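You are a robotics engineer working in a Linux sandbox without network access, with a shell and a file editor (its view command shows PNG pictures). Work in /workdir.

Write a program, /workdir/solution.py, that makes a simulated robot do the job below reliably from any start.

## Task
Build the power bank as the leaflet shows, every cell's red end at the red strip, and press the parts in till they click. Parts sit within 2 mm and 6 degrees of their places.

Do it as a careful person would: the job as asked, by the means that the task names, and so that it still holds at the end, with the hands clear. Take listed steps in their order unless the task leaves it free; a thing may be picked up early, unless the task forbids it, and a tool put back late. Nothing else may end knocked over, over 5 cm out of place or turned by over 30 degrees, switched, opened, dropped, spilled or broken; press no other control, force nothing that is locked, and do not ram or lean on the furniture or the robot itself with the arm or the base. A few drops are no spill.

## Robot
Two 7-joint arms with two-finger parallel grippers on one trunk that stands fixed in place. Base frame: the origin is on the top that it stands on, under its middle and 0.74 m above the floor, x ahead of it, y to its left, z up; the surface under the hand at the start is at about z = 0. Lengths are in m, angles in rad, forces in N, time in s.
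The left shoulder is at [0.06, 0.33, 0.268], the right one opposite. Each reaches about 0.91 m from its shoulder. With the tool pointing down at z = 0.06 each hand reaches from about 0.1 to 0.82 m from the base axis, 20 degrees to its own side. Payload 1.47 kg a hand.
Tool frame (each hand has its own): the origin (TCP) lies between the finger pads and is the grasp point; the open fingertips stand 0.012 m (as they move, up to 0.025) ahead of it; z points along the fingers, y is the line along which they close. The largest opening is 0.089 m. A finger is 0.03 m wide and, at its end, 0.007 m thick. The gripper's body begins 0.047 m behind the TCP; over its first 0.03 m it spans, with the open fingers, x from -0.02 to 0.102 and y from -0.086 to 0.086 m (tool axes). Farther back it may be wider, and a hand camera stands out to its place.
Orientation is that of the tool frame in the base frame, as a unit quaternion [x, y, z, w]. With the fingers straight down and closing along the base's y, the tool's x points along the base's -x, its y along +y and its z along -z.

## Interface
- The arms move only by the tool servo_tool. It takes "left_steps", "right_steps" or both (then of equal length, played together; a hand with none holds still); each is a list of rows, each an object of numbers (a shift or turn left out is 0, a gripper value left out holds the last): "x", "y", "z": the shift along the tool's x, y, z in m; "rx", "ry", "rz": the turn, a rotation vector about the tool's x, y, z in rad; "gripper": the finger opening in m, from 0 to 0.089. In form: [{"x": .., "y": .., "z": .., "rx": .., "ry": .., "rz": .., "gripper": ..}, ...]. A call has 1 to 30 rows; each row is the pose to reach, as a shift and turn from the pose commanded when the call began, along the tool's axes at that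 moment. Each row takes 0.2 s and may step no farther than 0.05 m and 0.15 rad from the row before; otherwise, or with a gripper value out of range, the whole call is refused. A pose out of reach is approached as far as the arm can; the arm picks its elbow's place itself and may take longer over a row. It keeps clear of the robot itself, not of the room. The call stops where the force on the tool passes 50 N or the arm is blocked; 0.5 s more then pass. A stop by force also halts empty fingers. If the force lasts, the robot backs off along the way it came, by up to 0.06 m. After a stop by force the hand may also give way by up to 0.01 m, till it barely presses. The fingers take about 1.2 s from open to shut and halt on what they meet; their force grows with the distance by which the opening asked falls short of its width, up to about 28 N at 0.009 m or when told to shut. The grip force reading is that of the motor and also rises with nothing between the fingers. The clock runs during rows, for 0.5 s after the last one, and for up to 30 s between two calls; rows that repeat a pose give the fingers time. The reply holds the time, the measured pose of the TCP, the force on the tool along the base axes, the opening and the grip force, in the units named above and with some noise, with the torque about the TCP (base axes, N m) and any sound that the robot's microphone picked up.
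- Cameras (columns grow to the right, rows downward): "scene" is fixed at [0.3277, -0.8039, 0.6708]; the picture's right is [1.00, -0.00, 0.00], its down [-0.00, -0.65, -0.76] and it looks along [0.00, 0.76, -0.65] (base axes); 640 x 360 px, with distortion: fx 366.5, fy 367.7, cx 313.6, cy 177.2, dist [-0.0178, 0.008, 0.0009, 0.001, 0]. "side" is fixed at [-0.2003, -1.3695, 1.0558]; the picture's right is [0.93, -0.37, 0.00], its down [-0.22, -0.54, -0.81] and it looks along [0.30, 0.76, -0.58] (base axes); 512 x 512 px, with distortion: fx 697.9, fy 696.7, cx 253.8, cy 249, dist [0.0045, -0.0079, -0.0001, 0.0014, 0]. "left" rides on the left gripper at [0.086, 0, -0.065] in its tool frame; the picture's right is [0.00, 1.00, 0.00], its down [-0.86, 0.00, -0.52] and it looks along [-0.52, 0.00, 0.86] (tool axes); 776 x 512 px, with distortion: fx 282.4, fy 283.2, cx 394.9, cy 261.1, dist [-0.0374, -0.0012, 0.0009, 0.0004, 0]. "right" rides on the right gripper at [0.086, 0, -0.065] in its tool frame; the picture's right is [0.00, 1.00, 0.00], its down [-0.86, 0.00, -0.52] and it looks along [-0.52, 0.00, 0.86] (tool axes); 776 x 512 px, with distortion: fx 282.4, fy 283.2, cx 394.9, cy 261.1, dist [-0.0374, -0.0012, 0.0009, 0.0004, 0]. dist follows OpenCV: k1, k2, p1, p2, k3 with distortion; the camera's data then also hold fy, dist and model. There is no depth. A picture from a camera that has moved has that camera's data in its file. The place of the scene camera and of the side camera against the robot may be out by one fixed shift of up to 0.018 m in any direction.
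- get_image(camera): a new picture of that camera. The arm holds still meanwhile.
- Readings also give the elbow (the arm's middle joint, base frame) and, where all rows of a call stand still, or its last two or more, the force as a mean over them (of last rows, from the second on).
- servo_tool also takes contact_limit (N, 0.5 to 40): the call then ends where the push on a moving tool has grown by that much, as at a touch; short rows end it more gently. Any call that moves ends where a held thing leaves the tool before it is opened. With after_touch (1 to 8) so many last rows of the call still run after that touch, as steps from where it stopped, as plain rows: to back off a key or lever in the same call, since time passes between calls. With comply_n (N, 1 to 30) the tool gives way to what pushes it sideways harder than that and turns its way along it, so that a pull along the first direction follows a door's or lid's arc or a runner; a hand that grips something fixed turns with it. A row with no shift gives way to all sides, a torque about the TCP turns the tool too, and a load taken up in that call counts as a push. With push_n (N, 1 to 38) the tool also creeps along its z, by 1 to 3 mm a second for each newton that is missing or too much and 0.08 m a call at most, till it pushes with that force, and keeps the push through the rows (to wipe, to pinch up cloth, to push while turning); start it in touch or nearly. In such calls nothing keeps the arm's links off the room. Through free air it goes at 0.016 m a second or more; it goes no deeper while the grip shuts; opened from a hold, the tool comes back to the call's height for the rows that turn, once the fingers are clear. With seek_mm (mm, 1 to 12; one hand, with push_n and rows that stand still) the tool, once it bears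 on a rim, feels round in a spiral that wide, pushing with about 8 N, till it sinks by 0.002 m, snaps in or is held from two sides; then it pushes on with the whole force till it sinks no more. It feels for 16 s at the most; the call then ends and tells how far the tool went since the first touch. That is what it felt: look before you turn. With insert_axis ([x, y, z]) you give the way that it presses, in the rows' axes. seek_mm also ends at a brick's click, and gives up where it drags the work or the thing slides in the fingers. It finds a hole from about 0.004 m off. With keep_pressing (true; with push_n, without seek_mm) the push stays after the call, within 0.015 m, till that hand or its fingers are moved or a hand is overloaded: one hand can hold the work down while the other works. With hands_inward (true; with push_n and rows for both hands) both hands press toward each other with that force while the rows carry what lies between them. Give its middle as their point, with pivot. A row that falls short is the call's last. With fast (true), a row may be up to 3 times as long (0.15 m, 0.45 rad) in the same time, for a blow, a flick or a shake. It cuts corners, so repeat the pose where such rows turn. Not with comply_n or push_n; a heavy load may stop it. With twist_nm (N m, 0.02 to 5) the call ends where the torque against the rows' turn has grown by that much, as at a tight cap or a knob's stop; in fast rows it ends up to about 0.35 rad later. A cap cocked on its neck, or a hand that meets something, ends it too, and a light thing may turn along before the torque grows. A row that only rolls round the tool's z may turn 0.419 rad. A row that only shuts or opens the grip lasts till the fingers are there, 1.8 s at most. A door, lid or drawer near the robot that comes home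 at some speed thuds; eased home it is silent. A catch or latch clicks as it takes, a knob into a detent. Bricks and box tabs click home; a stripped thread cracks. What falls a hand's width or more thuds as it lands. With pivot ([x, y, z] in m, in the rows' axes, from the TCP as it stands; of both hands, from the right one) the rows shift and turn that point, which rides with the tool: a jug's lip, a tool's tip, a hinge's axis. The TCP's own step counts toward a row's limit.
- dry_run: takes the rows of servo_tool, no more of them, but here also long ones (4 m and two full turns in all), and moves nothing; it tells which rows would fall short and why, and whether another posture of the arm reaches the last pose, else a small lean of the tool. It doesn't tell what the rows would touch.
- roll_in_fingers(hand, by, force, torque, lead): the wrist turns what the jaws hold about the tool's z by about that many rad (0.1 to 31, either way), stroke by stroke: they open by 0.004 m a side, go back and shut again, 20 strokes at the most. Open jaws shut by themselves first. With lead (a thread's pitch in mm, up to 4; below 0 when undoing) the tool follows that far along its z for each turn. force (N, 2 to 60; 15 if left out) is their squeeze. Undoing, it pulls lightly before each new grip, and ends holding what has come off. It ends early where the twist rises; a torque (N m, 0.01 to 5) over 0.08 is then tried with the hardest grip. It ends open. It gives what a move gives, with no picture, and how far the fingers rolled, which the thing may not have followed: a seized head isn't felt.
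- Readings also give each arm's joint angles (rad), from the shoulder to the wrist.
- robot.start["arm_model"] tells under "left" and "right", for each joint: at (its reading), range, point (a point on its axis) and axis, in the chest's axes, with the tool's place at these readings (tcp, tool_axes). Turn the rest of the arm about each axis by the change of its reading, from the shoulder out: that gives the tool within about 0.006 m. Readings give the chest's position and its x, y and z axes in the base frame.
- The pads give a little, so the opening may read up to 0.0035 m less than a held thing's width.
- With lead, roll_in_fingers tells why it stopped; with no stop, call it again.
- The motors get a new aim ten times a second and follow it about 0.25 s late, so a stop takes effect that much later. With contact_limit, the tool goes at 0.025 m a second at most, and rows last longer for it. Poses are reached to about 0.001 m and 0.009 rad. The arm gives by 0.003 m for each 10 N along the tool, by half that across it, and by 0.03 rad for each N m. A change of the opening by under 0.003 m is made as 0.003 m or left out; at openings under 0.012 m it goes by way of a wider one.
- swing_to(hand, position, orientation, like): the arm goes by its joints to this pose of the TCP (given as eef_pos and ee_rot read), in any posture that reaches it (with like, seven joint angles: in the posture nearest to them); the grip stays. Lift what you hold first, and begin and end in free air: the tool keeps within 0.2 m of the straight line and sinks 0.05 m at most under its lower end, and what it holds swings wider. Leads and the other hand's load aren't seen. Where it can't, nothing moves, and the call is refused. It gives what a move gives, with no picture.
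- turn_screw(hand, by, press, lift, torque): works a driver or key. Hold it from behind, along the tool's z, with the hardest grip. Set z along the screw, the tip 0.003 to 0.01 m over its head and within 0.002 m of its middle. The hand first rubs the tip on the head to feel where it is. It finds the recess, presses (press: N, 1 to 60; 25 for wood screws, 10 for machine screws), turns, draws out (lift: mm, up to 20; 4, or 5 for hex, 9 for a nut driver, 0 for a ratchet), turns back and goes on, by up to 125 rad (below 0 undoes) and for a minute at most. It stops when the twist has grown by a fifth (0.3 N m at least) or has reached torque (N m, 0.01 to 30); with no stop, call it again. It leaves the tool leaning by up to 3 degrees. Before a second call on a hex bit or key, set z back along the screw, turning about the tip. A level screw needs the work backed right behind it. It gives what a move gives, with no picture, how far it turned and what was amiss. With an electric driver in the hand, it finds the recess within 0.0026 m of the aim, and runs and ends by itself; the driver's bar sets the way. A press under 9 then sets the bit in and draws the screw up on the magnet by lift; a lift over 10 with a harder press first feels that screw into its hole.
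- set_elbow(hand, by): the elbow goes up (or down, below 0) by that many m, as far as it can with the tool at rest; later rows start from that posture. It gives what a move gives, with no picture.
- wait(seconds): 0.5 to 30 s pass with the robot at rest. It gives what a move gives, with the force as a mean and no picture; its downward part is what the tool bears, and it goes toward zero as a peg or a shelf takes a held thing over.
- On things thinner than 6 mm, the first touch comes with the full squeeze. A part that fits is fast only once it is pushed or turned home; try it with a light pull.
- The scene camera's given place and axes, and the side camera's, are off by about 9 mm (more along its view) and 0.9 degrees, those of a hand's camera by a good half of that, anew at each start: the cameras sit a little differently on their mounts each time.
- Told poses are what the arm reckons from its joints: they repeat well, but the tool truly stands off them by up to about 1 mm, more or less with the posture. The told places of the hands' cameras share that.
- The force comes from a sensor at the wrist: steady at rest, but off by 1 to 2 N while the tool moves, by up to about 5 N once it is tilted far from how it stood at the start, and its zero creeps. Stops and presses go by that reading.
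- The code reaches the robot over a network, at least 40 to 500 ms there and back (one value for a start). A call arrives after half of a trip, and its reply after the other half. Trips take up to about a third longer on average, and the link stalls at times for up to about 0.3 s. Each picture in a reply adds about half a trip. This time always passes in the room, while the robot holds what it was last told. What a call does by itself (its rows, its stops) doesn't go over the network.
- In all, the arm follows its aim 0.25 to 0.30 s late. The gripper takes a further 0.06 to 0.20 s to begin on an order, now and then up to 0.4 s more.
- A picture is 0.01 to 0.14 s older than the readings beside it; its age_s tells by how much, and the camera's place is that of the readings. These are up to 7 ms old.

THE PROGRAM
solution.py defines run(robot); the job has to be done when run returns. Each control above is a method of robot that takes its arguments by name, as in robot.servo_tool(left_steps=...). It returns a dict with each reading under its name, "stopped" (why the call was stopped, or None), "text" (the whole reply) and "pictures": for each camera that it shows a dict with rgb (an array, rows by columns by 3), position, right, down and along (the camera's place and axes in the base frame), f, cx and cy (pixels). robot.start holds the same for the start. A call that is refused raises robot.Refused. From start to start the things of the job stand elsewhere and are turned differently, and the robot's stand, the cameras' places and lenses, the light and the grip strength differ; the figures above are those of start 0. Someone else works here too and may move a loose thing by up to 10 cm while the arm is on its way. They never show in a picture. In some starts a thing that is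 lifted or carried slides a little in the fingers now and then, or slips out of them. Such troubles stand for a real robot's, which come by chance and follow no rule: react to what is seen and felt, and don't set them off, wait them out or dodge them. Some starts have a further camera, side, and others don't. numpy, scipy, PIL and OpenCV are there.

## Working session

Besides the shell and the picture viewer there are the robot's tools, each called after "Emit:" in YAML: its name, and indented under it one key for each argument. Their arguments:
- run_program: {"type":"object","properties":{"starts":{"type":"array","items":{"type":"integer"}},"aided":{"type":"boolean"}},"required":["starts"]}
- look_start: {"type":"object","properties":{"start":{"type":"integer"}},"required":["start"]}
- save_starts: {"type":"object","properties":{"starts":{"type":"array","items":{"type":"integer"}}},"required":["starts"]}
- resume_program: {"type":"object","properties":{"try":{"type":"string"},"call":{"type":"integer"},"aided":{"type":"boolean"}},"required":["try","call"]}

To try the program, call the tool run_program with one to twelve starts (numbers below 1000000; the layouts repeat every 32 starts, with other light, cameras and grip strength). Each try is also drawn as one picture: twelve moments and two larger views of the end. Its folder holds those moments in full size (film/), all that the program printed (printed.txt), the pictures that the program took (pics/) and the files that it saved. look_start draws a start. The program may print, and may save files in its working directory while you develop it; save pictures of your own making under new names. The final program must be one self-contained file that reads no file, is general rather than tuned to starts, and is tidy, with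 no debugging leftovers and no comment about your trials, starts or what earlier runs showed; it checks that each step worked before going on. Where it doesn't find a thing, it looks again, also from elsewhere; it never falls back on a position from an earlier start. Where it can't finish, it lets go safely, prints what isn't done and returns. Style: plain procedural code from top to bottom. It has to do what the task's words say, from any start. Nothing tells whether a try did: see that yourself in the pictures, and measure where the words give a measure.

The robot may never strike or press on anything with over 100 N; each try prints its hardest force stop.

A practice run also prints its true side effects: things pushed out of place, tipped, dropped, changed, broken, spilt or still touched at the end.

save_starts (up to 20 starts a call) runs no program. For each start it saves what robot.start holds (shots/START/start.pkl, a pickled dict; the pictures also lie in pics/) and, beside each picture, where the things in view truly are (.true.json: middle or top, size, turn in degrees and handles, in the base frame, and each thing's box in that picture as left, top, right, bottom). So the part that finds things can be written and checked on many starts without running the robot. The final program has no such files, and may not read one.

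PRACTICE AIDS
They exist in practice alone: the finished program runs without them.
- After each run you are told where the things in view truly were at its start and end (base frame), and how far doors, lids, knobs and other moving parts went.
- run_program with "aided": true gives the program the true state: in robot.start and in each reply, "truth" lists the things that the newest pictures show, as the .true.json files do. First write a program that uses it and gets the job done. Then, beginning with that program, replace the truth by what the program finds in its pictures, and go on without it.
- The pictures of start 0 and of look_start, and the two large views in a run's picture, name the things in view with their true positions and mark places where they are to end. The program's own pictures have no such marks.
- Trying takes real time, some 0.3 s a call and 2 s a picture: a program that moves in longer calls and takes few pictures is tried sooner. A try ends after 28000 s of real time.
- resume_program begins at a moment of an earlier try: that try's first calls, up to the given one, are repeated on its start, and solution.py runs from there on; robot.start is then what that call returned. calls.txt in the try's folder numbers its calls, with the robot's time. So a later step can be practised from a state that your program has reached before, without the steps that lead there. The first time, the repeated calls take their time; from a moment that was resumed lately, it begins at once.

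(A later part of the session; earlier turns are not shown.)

```bash
cd /workdir && cat src/e_loc.py src/f_look.py
```

```text
# ---------------------------------------------------------------- parts that lie any way up

FACES = [(axis, side) for axis in range(3) for side in (-1, 1)]


def spread(half, most):
    count = int(np.clip(half / 2.5, 1, most))
    return ((np.arange(count) + 0.5) / count * 2 - 1) * half


def painted_points(name):
    """Points on the part's faces: their places, normals and paints."""
    boxes, found = THINGS[name]["body"], []
    for number, (paint, half, centre) in enumerate(boxes):
        for axis, side in () if not paint else FACES if half[2] else FACES[-1:]:
            offsets = [[side * size] if k == axis else spread(size, 5) for k, size in enumerate(half)]
            for point in corners(*offsets) + centre:
                inside = lambda others, slack: any((np.abs(point - middle) < np.add(size, slack)).all() for _, size, middle in others)
                if not (inside(boxes[number + 1:], 0.05) or inside(boxes[:1], -0.15)):
                    found.append((point * MM, np.eye(3)[axis] * side, paint))
    return map(np.array, zip(*found))


def outline_points(name):
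    """Points on the part's edges, and the normals of the two faces that meet there."""
    _, half, centre = THINGS[name]["body"][0]
    found = []
    for first, second in itertools.combinations(FACES, 2):
        if first[0] != second[0]:
            normals = [np.eye(3)[axis] * side for axis, side in (first, second)]
            along = 3 - first[0] - second[0]
            found += [((centre + sum(normals) * half + np.eye(3)[along] * offset) * MM, *normals) for offset in spread(half[along], 9)]
    return map(np.array, zip(*found))


def likeness_of(name, views, width):
    """Gives a function that rates poses of the part by the paints on its faces and the contrast across its outline.

    With a width of 1 mm for that outline any clear contrast counts alike; with less, the strongest counts most.
    """
    points, normals, paints = painted_points(name)
    rim, first, second = outline_points(name)
    kinds, shift = list(dict.fromkeys(paints)), (first + second) * width * MM
    layers = []
    for view in views:
        colours = cv2.GaussianBlur(colours_of(view), (0, 0), 0.8 * width)
        shares = [np.abs(kind.startswith("not ") - share_of(kind.replace("not ", ""), colours)).astype(np.float32) for kind in kinds]
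        layers.append((np.log(colours + 0.1), unhidden(view, 0.003), shares))

    def likeness(places):
        sums, weights = np.zeros((2, len(places), len(kinds) + 2))
        for view, (logs, clear, shares) in zip(views, layers):
            eye, turns = apply_each(inverse(places), camera_of(view)[:3, 3]), places[:, :3, :3]
            if name == "cell":
                spins = Rotation.from_rotvec(np.arctan2(eye[:, :1], eye[:, 2:]) * (0, 1, 0)).as_matrix()
                turns, eye = turns @ spins, (eye[:, None] @ spins)[:, 0]
            seen = lambda local: project(view, local @ turns.transpose(0, 2, 1) + places[:, None, :3, 3])
            for k, kind in enumerate(kinds):
                pixels = seen(points[paints == kind])
                facing = eye @ normals[paints == kind].T / np.linalg.norm(eye, axis=1, keepdims=True)
                weight = np.maximum(facing - 0.15, 0) * sample(clear, pixels)
                sums[:, k] += (weight * sample(shares[k], pixels)).sum(1)
                weights[:, k] += weight.sum(1)
            inner, outer = seen(rim - shift), seen(rim + shift)
            weight = ((eye @ first.T - (rim * first).sum(1)) * (eye @ second.T - (rim * second).sum(1)) < 0) * sample(clear, outer)
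            step = ((sample(logs, inner) - sample(logs, outer)) ** 2).sum(-1)
            sums[:, -2] += (weight * (step / (step + 0.02) if width == 1 else np.tanh(np.sqrt(step) / 0.6))).sum(1)
            sums[:, -1] += (weight * (sample(shares[0], inner) - sample(shares[0], outer))).sum(1)
            weights[:, -2:] += weight.sum(1, keepdims=True)
        weights[:, -2:] = np.maximum(weights[:, -2:], 0.8 * len(rim))
        means = (sums + 0.15) / (weights + 0.5)
        telling = THINGS[name].get("telling", 0) * (np.minimum(means[:, -3], 1.5 * means[:, 0]) - 0.3)
        return 0.25 * means[:, :-2].mean(1) + 0.1 * means[:, 0] + 0.45 * means[:, -2] + 0.2 * means[:, -1] + telling

    return likeness


def doubt_of(name, near):
    """Gives a function that tells how unlikely poses are: inside something, in mid-air, askew, or where grips met nothing."""
    _, half, centre = THINGS[name]["body"][0]
    inner, things, step = np.maximum(np.subtract(half, 2.5), 0), known_things(), 0.004
    core = (corners(*[np.linspace(-size, size, 1 + int(size > 0) + 3 * int(size > 20)) for size in inner]) + centre) * MM
    on_map = lambda points: np.clip((points[..., :2] - near[:2, 3]) / step + 50, 0, 100)
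    tops, others = np.zeros((101, 101), np.float32), obstacles((name, near))
    np.maximum.at(tops, tuple(np.round(on_map(others)).astype(int).T[::-1]), others[:, 2])
    tops = cv2.dilate(tops, np.ones((5, 5)))

    def doubt(places):
        points = core @ places[:, :3, :3].transpose(0, 2, 1) + places[:, None, :3, 3]
        within = (points[..., 2] < 0) | ~on_bench(points, 0.012)
        for other, place in things:
            _, size, middle = THINGS[other]["body"][0]
            within |= (np.abs(apply(inverse(place), points) / MM - middle) < np.add(size, 1)).all(-1)
        afloat = np.clip((points[..., 2] - sample(tops, on_map(points))).min(1) - 0.008, 0, 0.015)
        askew = np.minimum(np.arccos(np.abs(places[:, 2, :3]).max(1).clip(0, 1)), 0.3) * (name != "cell")
        apart = [np.maximum(np.abs(apply_each(inverse(places), tips) / MM - centre) - half, 0) for tips in world["empty"]]
        empty = sum(np.exp(-np.square(way / 30).sum(1)) for way in apart)
        return 0.6 * within.mean(1) + 5 * afloat + 0.17 * askew + 0.045 * np.minimum(empty, 2)

    return doubt


def first_guesses(name, views, near, half, paint, count, random):
    """Poses that put this paint of the part where the views show such paint next to an edge."""
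    points, _, paints = painted_points(name)
    spots = np.concatenate([grid(flat(*near[:2, 3], height * MM, 0), (half, half), 2.5 * MM) for height in range(3, 46, 6)])
    evidence, total = 0, 0.5
    for view in views:
        colours = cv2.GaussianBlur(colours_of(view), (0, 0), 0.8)
        step = cv2.morphologyEx(np.log(colours + 0.1), cv2.MORPH_GRADIENT, np.ones((5, 5))).max(-1)
        pixels, clear = project(view, spots), unhidden(view, 0.003)
        evidence += sample((share_of(paint, colours) * step / (step + 0.15) * clear).astype(np.float32), pixels)
        total += sample(clear, pixels)
    spots, odds = spots.reshape(-1, 3), (evidence / total).ravel().astype(float) ** 6 + 1e-12
    odds *= on_bench(spots, 0.02) + 1e-9
    for other, place in known_things():
        _, size, centre = THINGS[other]["body"][0]
        odds[(np.abs(apply(inverse(place), spots) / MM - centre) < np.add(size, 5)).all(-1)] *= 1e-3
    odds /= 1 + (np.linalg.norm(spots[:, :2] - near[:2, 3], axis=1) / 0.06) ** 2
    upward = np.array(THINGS[name]["body"][0][1])[[2, 2, 1, 1, 0, 0]]
    rests = np.array([(0, 0, 0), (2, 0, 0), (1, 0, 0), (-1, 0, 0), (0, 1, 0), (0, -1, 0)]) * np.pi / 2
    likely = (upward < 15) / upward * [2, 1, 1, 1, 1, 1]
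    yaws = yaw_of(near) + random.normal(size=(count, 1)) * random.choice([0.25, 2], (count, 1))
    turns = (Rotation.from_rotvec(random.normal(size=(count, 3)) * 0.1) * Rotation.from_rotvec(yaws * (0, 0, 1))
             * Rotation.from_rotvec(random.choice(rests, count, p=likely / likely.sum())))
    return many_poses(random.choice(spots, count, p=odds / odds.sum()) - turns.apply(random.choice(points[paints == paint], count)), turns)


def many_poses(places, turns):
    poses = np.tile(np.eye(4), (len(places), 1, 1))
    poses[:, :3, :3], poses[:, :3, 3] = turns.as_matrix(), places
    return poses


def improve(name, places, merit, stages, random):
    """Lets the best poses try random changes, stage by stage fewer poses and smaller changes."""
    _, size, centre = THINGS[name]["body"][0]
    levers = np.sqrt(np.sum(np.square(size)) - np.square(size))
    rate = lambda poses: np.concatenate([merit(some) for some in np.array_split(poses, len(poses) // 300 + 1)])
    scores = rate(places)
    for keep, brood, rounds, step in stages:
        best = np.argsort(-scores)[:keep]
        places, scores = places[best], scores[best]
        for _ in range(rounds):
            change = random.standard_t(3, (keep * brood, 6)) * step * (random.random((keep * brood, 6)) < 0.5)
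            turns = Rotation.from_rotvec(change[:, 3:] / levers)
            shifts = change[:, :3] * np.maximum(np.divide(size, 25), 1) + centre - turns.apply(centre)
            tried = np.repeat(places, brood, 0) @ many_poses(shifts * MM, turns)
            rated = rate(tried).reshape(keep, brood)
            better = rated.max(1) > scores
            places[better] = tried.reshape(keep, brood, 4, 4)[np.arange(keep), rated.argmax(1)][better]
            scores = np.maximum(scores, rated.max(1))
    return places[scores.argmax()], scores.max()


def locate(name, views, near, half):
    """Searches round a pose for a part that may lie any way up; gives its best pose and how good that is."""
    random, doubt = np.random.default_rng(len(views)), doubt_of(name, near)
    coarse, fine = likeness_of(name, views, 1), likeness_of(name, views, 0.6)
    way = lambda poses: 0.5 * np.linalg.norm(poses[..., :2, 3] - near[:2, 3], axis=-1)
    stages, found = ((800, 2, 5, 3), (200, 4, 10, 2.5), (40, 12, 12, 1.5), (6, 50, 10, 0.7)), []
    for paint, _, _ in (THINGS[name]["body"][0], THINGS[name]["body"][-1]):
        guesses = np.r_[first_guesses(name, views, near, half, paint, 8000, random), [near] * 10]
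        found.append(improve(name, guesses, lambda poses: coarse(poses) - doubt(poses) - way(poses), stages, random))
    place, score = max(found, key=lambda one: one[1])
    stages = ((8, 40, 12, 0.7), (2, 100, 10, 0.3))
    return improve(name, np.array([place] * 8), lambda poses: fine(poses) - doubt(poses), stages, random)[0], score + way(place)


def roughness(views, place, side):
    """How rough this side of a strip looks along its middle; 1 is between plain and set with contacts, or unseen."""
    face = place @ pose((0, side * 2 * MM, -8.5 * MM), (-side * np.pi / 2, 0, 0))
    points, found = grid(face, (0.075, 0.004), 0.5 * MM), [(0.3, 1.0)]
    for view in views:
        eye, pixels = apply(inverse(face), camera_of(view)[:3, 3]), project(view, points)
        clear = sample(unhidden(view, 0.006), pixels) > 0.99
        logs = np.log(sample(colours_of(view), pixels).mean(-1) + 0.1)
        if clear.mean() > 0.5:
            found.append((eye[2] / np.linalg.norm(eye), np.abs(logs - cv2.blur(logs, (15, 1)))[clear].mean() / 0.02))
    return max(found)[1]


def way_round(name, place, views, before, turns=None):
    """Of the poses that look alike: an upright one, or else the one that is least turned from the pose before."""
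    thing = THINGS[name]
    if name == "cell":
        return place @ pose(turn=(0, np.arctan2(place[2, 0], place[2, 2]), 0))

    def doubt(other):
        rough = np.clip(roughness(views, other, thing["contacts"]), 0.6, 2) if "contacts" in thing else 0
        return 4 * (other[2, 2] < 0.8) + np.linalg.norm(turn_of(inverse(before) @ other)) - 4 * rough

    return min((turned(name, place, turn) for turn in turns or ALIKE_TURNS[:thing.get("alike", 1)]), key=doubt)


def fit_upright(name, views, place):
    """Fits the rims of a part that is about upright; if it stands in a slot, it seemed higher than it is."""
    thing = THINGS[name]
    thin, long = np.argsort(thing["half size"])
    if not upright(place, 0.5 if thing["half size"][thin] < 3 else 0.07):
        return place, 0.0
    unrolled = place @ pose(turn=np.eye(3)[long] * np.arctan2(place[2, thin], place[2, 2]) * (long - thin))
    lever = thing["half size"][long]
    search, doubt = np.array([[6 * MM, 6 * MM, 0, 0, 0, 3 / lever], [6 * MM, 6 * MM, 1.5 * MM, 1e-4, 1e-4, 0.2]])
    search[long], doubt[3 + thin] = max(lever / 5, 6) * MM, 0.015
    guesses = [raised(unrolled, -depth * MM) for depth in range(-2, int(thing["depth"]), 3)]
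    fine, support = max((fit_edges(name, views, guess, guess, search, doubt) for guess in guesses), key=lambda fit: fit[1])
    note_close(name, 0, [(fine, support)])
    return flat(*fine[:3, 3], yaw_of(fine)) if upright(fine, 1.5 / lever) else fine, support


# ---------------------------------------------------------------- looking round

def survey(radius=0.33, height=0.32, bearings=(-1.1, -0.35, 0.4, 1.2)):
    views = []
    for hand in sorted(HANDS, key=world["parked"].get):
        for bearing in sorted(bearings, reverse=world["parked"][hand]):
            travel(hand, from_polar(hand, radius, bearing * OUTER_SIDE[hand], height, 0.0, lean_in=-0.1), 0.089)
            views.append(take_view(hand))
    world["survey"] = views


def view_from_above(hand, point, height, twist):
    radius, bearing = to_polar(hand, pointing_down(min(point[0], world["front"]), point[1], 0, 0), 0)[:2]
    travel(hand, from_polar(hand, np.clip(radius, 0.26, 0.66), np.clip(bearing, -1.9, 1.9), height, twist), 0.089)
    return take_view(hand)


def look_at_case(hand, jig):
    """Views the case from all sides, which also calibrates this hand's camera; tells whether that worked."""
    sightings, case = [], None
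    for twist, height, along in ((0, 0.2, 0), (-2.3, 0.13, 0), (-0.8, 0.11, 0), (0, 0.12, -0.07), (0, 0.12, 0.07),
                                 (0.8, 0.13, 0), (2.3, 0.11, 0)):
        view = view_from_above(hand, apply(jig, (along, 0, 0)), height, twist)
        if case is None:
            seen = find("jig", [view], jig[:2, 3], (0.03, 0.03), yaws=yaw_of(jig) + np.radians(np.arange(-6, 7)))
            guesses = [flat(*place[:2, 3], 0, yaw_of(place) + turn) for place in seen for turn in (0, np.pi)]
        else:
            guesses = [case]
        fits = [fit_case(view, fit_case(view, guess, 0.014)[0], 0.003) for guess in guesses]
        for place, numbers, pixels in sorted(fits, key=lambda fit: -len(fit[1]))[:1]:
            if len(numbers) >= 9:
                sightings.append((view, numbers, pixels))
                case = world["case"][hand] = world["mean case"][hand] = calibrate(hand, sightings, place)
    note("case", hand, [len(s[1]) for s in sightings], None if case is None else np.r_[case[:2, 3] * 1000, np.degrees(yaw_of(case))])
    return len(sightings) >= 3


def find_case():
    for radius, height in ((0.33, 0.32), (0.30, 0.24)):
        survey(radius, height)
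        world["table colour"] = {hand: table_colour([view for view in world["survey"] if view["hand"] == hand]) for hand in HANDS}
        for jig in find("jig", world["survey"], (0.28, 0), (0.2, 0.5)):
            world["front"] = jig[0, 3] + 0.08
            if all([look_at_case(hand, jig) for hand in HANDS[::-1]]):
                world["jig"] = ("jig", raised(world["case"]["left"], jig[2, 3]))
                return True
    return False


def as_supplied(name, place, before):
    """Of a part that looks alike both ways round from above, takes the way that is nearer to the pose before."""
    against = np.cos(yaw_of(place) - yaw_of(before)) < 0
    return place @ flat(0, 0, 0, np.pi) if "alike" in THINGS[name] and against else place


def find_loose_parts(reach=0.25):
    world["loose"] = []
    for name in filter(open_seats, THINGS):
        taken = [world["jig"]] + world["loose"] + [part for part in world["ruled out"] if part[0] == name]
        found = find(name, world["survey"], (0.26, world["jig"][1][1, 3]), (reach, 0.66), len(open_seats(name)), taken)
        world["loose"] += [(name, as_supplied(name, place, world["jig"][1])) for place in found]


def look_closely(name, views, before):
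    """Renews what is known of such parts round this pose, and farther round if none is there; tells whether it saw one."""
    middle, known = before[:2, 3], world["loose"]
    for half in (0.035, 0.13):
        world["loose"] = [part for part in known if part[0] != name or np.abs(part[1][:2, 3] - middle).max() > half - 0.005]
        count = max(len(open_seats(name)) - sum(other == name for other, _ in world["loose"]), 1)
        if name in world["put aside"] and name != "cell" and half < 0.1:
            places, heights = [before], [THINGS[name]["depth"]]
        else:
            places = find(name, views, middle, (half, half), count, [world["jig"]] + world["loose"])
            heights = THINGS[name]["heights"]
        fits = [fit_resting(name, views, place, heights) for place in places]
        note_close(name, half, fits)
        found = [(name, as_supplied(name, place, before)) for place, support in fits if support > 0.55]
        world["loose"] += found
        if found:
            return True
    world["loose"] = known
    return False


def still_there(part, views):
    """Checks the place of a part that was seen all round, and mends it by a little."""
    name, place = part
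    shifts = corners(range(-4, 5), range(-4, 5), [0]) * MM
    places = np.array([pose(shift) @ place for shift in shifts])
    rated = likeness_of(name, views, 1)(places) - 40 * np.linalg.norm(shifts, axis=1)
    note("  still there", shifts[rated.argmax()] * 1000, "%.2f" % rated.max())
    place[:] = places[rated.argmax()]
    return rated.max() > 0.55 * THINGS[name]["least likeness"]


def look_round(name, before, lenience=0.0):
    """Views a place from four sides and searches it for a part that lies any way up; tells whether it found one."""
    thing, near, least = THINGS[name], before, THINGS[name]["least likeness"] - lenience
    last = world["last place"].setdefault(name, before)
    for _ in range(3):
        hand = min(HANDS, key=lambda hand: abs(np.linalg.norm(near[:2, 3] - SHOULDER[hand]) - 0.4) + 0.1 * world["parked"][hand])
        bearing = np.arctan2(*(near[:2, 3] - SHOULDER[hand])[::-1])
        views = [view_from_above(hand, apply(flat(*near[:3, 3], bearing + twist), (0.04, 0, 0)), 0.12, twist)
                 for twist in (-2.3, -0.8, 0.8, 2.3)]
        place, likeness = locate(name, views, near, 0.16)
        note_located(name, place, likeness)
        if likeness < least - 0.1:
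            return False
        if np.linalg.norm(place[:2, 3] - near[:2, 3]) < 0.06:
            break
        near = place
    place = way_round(name, place, views, last)
    fine, support = fit_upright(name, views, place)
    if support > (0.6 if distance(fine, place) < 0.008 else 0.75):
        place = way_round(name, fine, views, last, ALIKE_TURNS[:min(thing.get("alike", 1), 2)])
    if likeness < least and support < 0.75:
        return False
    world["located"], world["unmeasured"] = (name, place), thing.get("alike") == 8
    world["loose"].append(world["located"])
    return True


def searches(name):
    """Looks for a part again: over the whole table from new places, round where it was last, in the case. Pauses at each find."""
    before = world["last place"].get(name, world["jig"][1])
    for number, (radius, height) in enumerate(((0.33, 0.32), (0.30, 0.22), (0.38, 0.26))):
        survey(radius, height)
        for _ in range(2):
            find_loose_parts(0.25 + 0.03 * number)
            yield True
        spots = [pose((0.1 * number * np.cos(turn), 0.1 * number * np.sin(turn), 0)) @ before for turn in (0, 2.1, -2.1)]
        for spot in spots[:3 if number else 1] + [world["jig"][1]]:
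            if look_round(name, spot, 0.03 * number):
                yield True
```

```bash
cd /workdir && cat src/g_plan.py
```

```text
# ---------------------------------------------------------------- choosing a grasp

GRIPPER_BODY = np.r_[corners([0.105], (-0.03, 0.03), [-0.05]), corners((-0.02, 0.02), (-0.065, 0.065), [-0.047])]
FINGER_PLAY = 0.006
# The room left between the part and each open finger, with its drawback.
PLAYS = [(FINGER_PLAY, 0), (0.004, 1), (0.0022, 3)]


def lowest_fingertip(tool, width):
    outer = width / 2 + FINGER_PLAY + 0.007
    return apply(tool, corners((-0.015, 0.015), (-outer, outer), [tip_reach(width)]))[:, 2].min()


def tip_offset(hand, tool):
    return apply(tool, (0, 0, 0.025))[:2] - SHOULDER[hand]


def least_radius(hand, tool):
    """About how near to the arm's foot the fingertips get with the tool turned like this."""
    _, _, _, twist, _, lean_in = to_polar(hand, tool, 0)
    return 0.165 - 0.15 * lean_in + 0.03 * max(-np.cos(twist), 0)


def awkwardness(hand, tool, margin=0.0):
    """0 where the arm reaches the pose with ease, more where it may not, infinite where it is not to try."""
    radius = np.linalg.norm(tip_offset(hand, tool))
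    short, body = least_radius(hand, tool) + margin - radius, apply(tool, GRIPPER_BODY)
    by_trunk = np.linalg.norm(body[:, :2], axis=1).min() < 0.06
    to_other_arm = np.linalg.norm(body[:, :2] - SHOULDER[other_hand(hand)], axis=1).min()
    if short > 0.03 or radius > 0.72 or by_trunk or to_other_arm < 0.07 or posture_for(hand, [tool]) is None:
        return np.inf
    into_leaflet = -(to_leaflet(body) + 0.4 * body[:, 2]).min()
    return (max(short, 0) / 0.01 + max(radius - 0.5, 0) / 0.1 + max(into_leaflet, 0) / 0.005
            + 8 * (to_other_arm < 0.15) + 0.2 * (not suits(hand, tool, 0)))


def obstacles(part):
    """Points on the case and on the other things near this part."""
    points = [apply(world["case"]["left"], grid(flat((x0 + x1) / 2, side * (y0 + y1) / 2, top, 0), ((x1 - x0) / 2, (y1 - y0) / 2),
                                                min(x1 - x0, y1 - y0, 8) / 2) * MM)
              for x0, x1, y0, y1, top in CASE_BLOCKS for side in (-1, 1)]
    others = [other for other in known_things() if other is not part]
    for name, place in others:
        thing = THINGS[name]
        top = grid(np.eye(4), thing["half size"], min(4, *thing["half size"]))
        if name == "cell":
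            top[..., 2] = np.sqrt(np.maximum(CELL_RADIUS ** 2 - top[..., 0] ** 2, 0))
            points.append(apply(place, top * MM))
        else:
            points += [apply(place, (top + (0, 0, height)) * MM) for height in (0, -thing["depth"])]
        if name == "cover":
            points.append(apply(place, grid(flat(0, 0, thing["peak"], 0), (44, 8), 4) * MM))
    in_use = {name: flat(*place[:2, 3], 0, yaw_of(place)) for name, place in others if "holder" in THINGS[name]}
    for name, place in {**in_use, **world["holders"]}.items():
        half, centre, top = THINGS[name]["holder"]
        points += [apply(place, grid(flat(*np.multiply(centre, side), top, 0), half, 2) * MM) for side in (-1, 1)]
    points = np.concatenate([some.reshape(-1, 3) for some in points])
    return np.r_[points[np.linalg.norm(points - part[1][:3, 3], axis=1) < 0.2], [(0, 0, -1)]]


def clearance(tool, width, points, play=FINGER_PLAY):
    """How far the points are from the room that the open fingers and the gripper's body sweep on their way in."""
    x, y, z = apply(inverse(tool), points).T
    behind = tip_reach(width) - z
    fingers = np.max([np.abs(x) - 0.015, np.abs(y) - width / 2 - play - 0.0075 - 0.15 * behind, -behind], axis=0)
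    body = np.max([np.abs(x - 0.041) - 0.063, np.abs(y) - 0.07, z + 0.045], axis=0)
    return min(fingers.min(), body.min())


def crowding(tool, width, points):
    """The cost of the things in the fingers' way, the room in mm that is left, and the play that makes the best of it."""
    choices = []
    for play, drawback in PLAYS:
        room = clearance(tool, width, points, play) / MM
        choices.append((drawback + 1.5 * max(2 - room, 0) + 3 * max(-room, 0), room, play))
        if room > 2:
            break
    return min(choices)


def usual_holds(name):
    """The part's own grips from above, also slid along the fingers and leant."""
    thing, holds = THINGS[name], []
    for heading, width, depth, rim, drawback in thing["grips"]:
        by_ends = name == "cell" and heading == ALONG_X
        slides = (0, -7, 7) if by_ends else (0, -12, 12, -22, 22) if name == "cell" else (0,)
        pitches = (0,) if by_ends or max(thing["half size"]) > 40 else (0, -8, 8, -16, 16, -23, 23)
        spins = (0, -8, 8, -16, 16, -23, 23) if name == "cell" else (0,)
        for flip, slide, pitch, spin in itertools.product((0, np.pi), slides, pitches, spins):
            tips = pointing_down(thing.get("grip shift", 0) * MM * (heading == ALONG_X), 0, -depth * MM, heading + flip)
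            grasp = tips @ pose((slide * MM, 0, 0), (0, np.radians(pitch), 0)) @ pose((0, 0, -tip_reach(width * MM)))
            holds.append({"cost": drawback + (abs(pitch) + abs(spin)) / 12 + abs(slide) / 15, "grasp": grasp,
                          "spin": np.radians(spin), "width": width * MM, "rim": None if pitch and rim == 0 else rim,
                          "thin": depth > thing["depth"] - 2})
    return holds


def other_holds(name):
    """Grips across any two faces of a part, from any side."""
    half, holds = np.array([*THINGS[name]["half size"], THINGS[name]["depth"] / 2]), []
    for across, inward, beside in itertools.permutations(range(3)):
        reach = half[beside]
        slides = [0] + [0.5 * reach, 0.75 * reach, reach + 6, reach + 11.5] * int(reach > 3)
        bites = [6, 3.5] if half[inward] > 3.5 else [2 * half[inward] - 0.7]
        for side, flip, slide, bite in itertools.product((-1, 1), (-1, 1), {*slides, *np.negative(slides)}, bites):
            grasp, width, overlap = np.eye(4), 2 * half[across] * MM, reach + 15 - abs(slide)
            grasp[:3, 1], grasp[:3, 2] = flip * np.eye(3)[across], side * np.eye(3)[inward]
            grasp[:3, 0] = np.cross(grasp[:3, 1], grasp[:3, 2])
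            grasp[:3, 3] = apply(grasp, (slide, 0, bite - half[inward] - tip_reach(width) / MM)) * MM - (0, 0, half[2] * MM)
            cost = 3 + abs(slide) / 40 + (overlap < 10) + 2 * (overlap < 5) + (bite < bites[0])
            if width < 0.06:
                holds.append({"cost": cost, "grasp": grasp, "spin": 0, "width": width, "rim": None, "thin": len(bites) == 1})
    return holds


def level_holds(name, place):
    """Grips from straight above for a part that leans on something."""
    half, holds = np.array([*THINGS[name]["half size"], THINGS[name]["depth"] / 2]) * MM, []
    points = box_corners(name, place)
    for across in np.flatnonzero((np.abs(place[2, :3]) < 0.3) & (half < 0.03)):
        width, heading = 2 * half[across], np.arctan2(place[1, across], place[0, across])
        for flip, slide, bite in itertools.product((-1, 1), (0, -8, 8, -14, 14), (9, 6, 3.5)):
            tips = pointing_down(*points[:, :2].mean(0), points[:, 2].max() - bite * MM, heading + flip * np.pi / 2)
            lean = np.cross(tips[:3, 1], place[:3, across]) * np.sign(tips[:3, 1] @ place[:3, across])
            tool = tips @ pose(turn=lean @ tips[:3, :3]) @ pose((slide * MM, 0, -tip_reach(width)))
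            holds.append({"cost": 11 + abs(slide) / 8 - bite / 4, "grasp": inverse(place) @ tool, "spin": 0, "width": width,
                          "rim": None, "thin": False, "second": (9, None)})
    return holds


def holds_for(name):
    if name not in world["holds"]:
        holds = usual_holds(name) + ([] if name in ("cell", "cover") else other_holds(name))
        world["holds"][name] = sorted(holds, key=lambda hold: hold["cost"])
    return world["holds"][name]


def from_above(hold):
    return hold["grasp"][2, 2] < -0.8


def gripper_points(hold):
    inner, tip = hold["width"] / 2, tip_reach(hold["width"])
    fingers = corners(np.linspace(-0.015, 0.015, 7), (-inner - 0.008, -inner, inner, inner + 0.008), tip - np.arange(0, 0.07, 0.005))
    body = corners(np.linspace(-0.03, 0.112, 7), np.linspace(-0.09, 0.09, 7), (-0.04, -0.08, -0.12))
    return apply(hold["grasp"], np.r_[fingers, body])


def second_hold(name, first):
    """The cost of the best hold from above for the other hand while this one lasts, and that hold or None."""
    if "second" not in first:
        first["second"] = (9, None)
        for hold in holds_for(name):
            if hold["grasp"][2, 2] < -0.999 and hold["cost"] < first["second"][0]:
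                room = min(clearance(one["grasp"], one["width"], gripper_points(other)) for one, other in ((hold, first), (first, hold)))
                cost = hold["cost"] + max(4 - room / MM, 0)
                if room > 0.9 * MM and cost < first["second"][0]:
                    first["second"] = (cost, hold)
    return first["second"]


def was_refused(hand, posture, tool):
    return any((hand, posture) == refusal[:2] and distance(tool, refusal[2]) < 0.025 for refusal in world["refused"])


def misses_like(tool):
    """How often the fingers have failed to get a hold just like this."""
    tips = apply(tool, (0, 0, 0.025))
    return sum(np.linalg.norm(tips - apply(other, (0, 0, 0.025))) < 5 * MM and abs(tool[:3, 1] @ other[:3, 1]) > 0.9
               for other in world["missed"])


def hover_over(hand, tool, back):
    """The pose from which the camera has the grasp in the middle of its picture, moved off the arm's foot if need be."""
    hover = tool @ pose((0, 0, -back))
    out = tip_offset(hand, hover)
    short = max(least_radius(hand, hover) + 0.02, 0.19) - np.linalg.norm(out)
    return pose(np.r_[out / np.linalg.norm(out) * max(short, 0), 0]) @ hover


def plans_with(hand, part, hold, tool, seat):
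    """The ways for this arm to take the part with this tool pose: straight to its seat, or to set it down first."""
    name, place = part
    hover, seated = hover_over(hand, tool, 0.12 if name == "cover" else 0.085), world["case"][hand] @ seat @ hold["grasp"]
    fits_in = hold["rim"] is not None and (upright(place) or max(THINGS[name]["half size"]) > 28)
    for posture in (0, 1, -1):
        if all(suits(hand, spot, posture) for spot in (tool, hover)) and not was_refused(hand, posture, tool):
            detour = awkwardness(hand, seated) if fits_in and suits(hand, seated, posture) else np.inf
            direct = detour < 6 and not was_refused(hand, posture, seated)
            cost = (detour if direct else 6) + 0.5 * (posture != world["posture"][hand]) + 0.05 * abs(posture)
            yield {"cost": cost + 2 * (posture != 0 and not from_above(hold)), "hand": hand, "posture": posture,
                   "part": part, "hold": hold, "tool": tool, "hover": hover, "seated": seated, "direct": direct,
                   "held": inverse(hold["grasp"])}


def grasps_of(part):
    """The holds that suit the way in which the part lies, the simplest first: each with its cost and its tool pose."""
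    name, place = part
    ground = np.clip(box_corners(*part)[:, 2].min(), 0, 4 * MM)
    leaning = np.abs(place[2, :3]).max() < 0.97 and name not in ("cell", "cover")
    for hold in sorted(holds_for(name) + (level_holds(name, place) if leaning else []), key=lambda hold: hold["cost"]):
        tool = place @ pose(turn=(0, hold["spin"], 0)) @ hold["grasp"]
        too_low = ground + MM - lowest_fingertip(tool, hold["width"])
        if tool[2, 2] < -0.75 and too_low < (5 if hold["thin"] else 2) * MM:
            yield hold, hold["cost"] + max(too_low / MM - 2, 0) + 8 * misses_like(tool), raised(tool, max(too_low, 0))


def choose_grasp(name, seat, earlier):
    """The best part, hand and hold to fill this seat; a part that has fallen comes first, then the earlier choice."""
    best = {"cost": np.inf}
    for part in [part for part in world["loose"] if part[0] == name]:
        others, located = obstacles(part), part is world["located"]
        for hold, cost, tool in grasps_of(part):
            if hold["cost"] + 20 * (not located) >= best["cost"]:
                break
            crowded, room, play = crowding(tool, hold["width"], others)
            cost += crowded + (15 * (world["unmeasured"] and hold["width"] < 18 * MM) if located else 20)
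            if not from_above(hold) and cost < best["cost"]:
                cost += second_hold(name, hold)[0]
            for hand in HANDS:
                effort = cost + 0.3 * min(distance(world["aim"][hand], tool) / 0.15, 3)
                effort += earlier is not None and (hand != earlier["hand"] or distance(tool, earlier["tool"]) > 0.05)
                effort += awkwardness(hand, tool) if effort < best["cost"] else 0
                for plan in plans_with(hand, part, hold, tool, seat) if effort < best["cost"] else ():
                    plan.update(cost=plan["cost"] + effort, room=room, gap=hold["width"] + 2 * play)
                    best = min(best, plan, key=lambda plan: plan["cost"])
    return best if best["cost"] < np.inf else None


def footprint_of(part):
    """The frame, on the level of the part's underside, and the half size of the smallest rectangle round it from above."""
    box = box_corners(*part)
    middle, size, angle = cv2.minAreaRect(box[:, :2].astype(np.float32) * 1000)
    return flat(*np.multiply(middle, MM), box[:, 2].min(), np.radians(angle)), np.multiply(size, MM / 2)


def way_out(part):
    """The shift over free ground after which the fingers get round the part best."""
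    (frame, half), points = footprint_of(part), obstacles(part)
    points = np.r_[points[points[:, 2] > frame[2, 3] - 3 * MM], [(0, 0, -1)]]
    props, walls = (points[points[:, 2] > height] for height in (frame[2, 3] + 2.5 * MM, box_corners(*part)[:, 2].mean() + 2.5 * MM))
    overlap = lambda some, shift: (half - np.abs(apply(inverse(frame), some - shift)[:, :2])).min(1).max(initial=0) / MM
    grasps, choices = list(grasps_of(part))[:60], []
    for angle in yaw_of(frame) + np.arange(16) * np.pi / 8:
        for length in range(8, 70, 6):
            shift = np.array([np.cos(angle), np.sin(angle), 0]) * length * MM
            blocked = overlap(walls, shift) - overlap(walls, 0) > 1.5
            costs = [hold["cost"] + 1.5 * max(6 - clearance(pose(shift) @ tool, hold["width"], points) / MM, 0) for hold, _, tool in grasps]
            choices.append((min(costs) + 0.04 * length + 3 * overlap(props, shift) + 50 * blocked, shift))
            if blocked:
                break
    return min(choices, key=lambda choice: choice[0])[1]


def place_to_press(plan):
    """The pose in which the shut fingers bear on the top of the part, as clear of other things as can be."""
    (frame, half), points, choices = footprint_of(plan["part"]), obstacles(plan["part"]), []
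    top = box_corners(*plan["part"])[:, 2].max()
    for spot in corners(*[np.linspace(-1, 1, 5) * min(size + 2 * MM, 0.05) for size in half], [top - frame[2, 3] + tip_reach(0)]):
        for turn in (0, np.pi / 2, -np.pi / 2):
            tool = pointing_down(*apply(frame, spot), yaw_of(plan["tool"]) + turn)
            if suits(plan["hand"], tool, plan["posture"]):
                cost = max(3 - clearance(tool, 0, points, 0) / MM, 0) + 0.5 * np.abs(spot[:2] / half).sum() + 0.3 * abs(turn)
                choices.append((cost + awkwardness(plan["hand"], tool), tool))
    return min(choices, key=lambda choice: choice[0], default=(0, plan["tool"]))[1]


def free_spots(plan, attitude, grounds, drawback):
    """Poses for setting the held part down on ground of these paints, the same way up as this one, the best first."""
    hand, name, step = plan["hand"], plan["part"][0], 0.006
    resting = pose((*-attitude[:2, 3], -box_corners(name, attitude)[:, 2].min())) @ attitude
    points = grid(flat(0.28, world["jig"][1][1, 3], 0, 0), (0.24, 0.54), step)
    bare = (paint_maps(world["survey"], points, grounds).sum(0) > 0.6) & on_bench(points, 0.02)
    for other, place in [world["jig"], *world["loose"], *world["holders"].items()]:
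        bare &= (np.abs(apply(inverse(place), points)[..., :2]) / MM > np.maximum(THINGS[other]["half size"], 15)).any(-1)
    room = cv2.distanceTransform(np.pad(bare, 1).astype(np.uint8), cv2.DIST_L2, 5)[1:-1, 1:-1] * step
    footprint, spots = grid(np.eye(4), THINGS[name]["half size"], min(THINGS[name]["half size"])) * MM, []
    for point in points[::4, ::4][room[::4, ::4] > 0.02]:
        for turn in (0, np.pi / 2, -np.pi / 2, np.pi):
            spot = flat(*point[:2], 0, 0.95 * turn) @ resting
            space, tool = sample(room, (apply(spot, footprint) - points[0, 0])[..., :2] / step).min(), spot @ inverse(plan["held"])
            if space > 0.012 and np.linalg.norm(point) > 0.17 and suits(hand, tool, plan["posture"]):
                spots.append((drawback(tool) + max(0.04 - space, 0) / 0.005 + 0.4 * abs(turn), spot))
    return [spot for cost, spot in sorted(spots, key=lambda spot: spot[0]) if cost < np.inf]


def meeting_poses(plan, second):
    """Poses of both tools for handing the part over beyond the case, each hand from its own side, the best first."""
    giver, taker = plan["hand"], other_hand(plan["hand"])
    grasps, middle = (inverse(plan["held"]), second["grasp"]), (0, 0, -THINGS[plan["part"][0]]["depth"] / 2 * MM)
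    onward = Rotation.align_vectors([(0, OUTER_SIDE[taker], 0)], [grasps[0][:3, 2] - grasps[1][:3, 2]])[0].as_rotvec()
    choices = []
    for roll, swivel in itertools.product(np.arange(16) * np.pi / 8, (0, -0.35, 0.35)):
        place = flat(world["front"] + 0.02, 0, 0, swivel) @ pose(turn=(0, roll, 0)) @ pose(turn=onward) @ inverse(pose(middle))
        bodies = np.concatenate([apply(place @ grasp, GRIPPER_BODY) for grasp in grasps] + [box_corners(plan["part"][0], place)])
        tools = [raised(place, 0.075 - bodies[:, 2].min()) @ grasp for grasp in grasps]
        if max(tool[2, 2] for tool in tools) < 0.1 and suits(giver, tools[0], plan["posture"]) and suits(taker, tools[1], 0):
            twists = [to_polar(hand, tool, 0)[3] for hand, tool in zip((giver, taker), tools)]
            choices.append((2 * (tools[0][2, 2] + tools[1][2, 2]) + abs(swivel) + 0.1 * np.square(twists).sum(), tools))
    return [tools for _, tools in sorted(choices, key=lambda choice: choice[0])]
```

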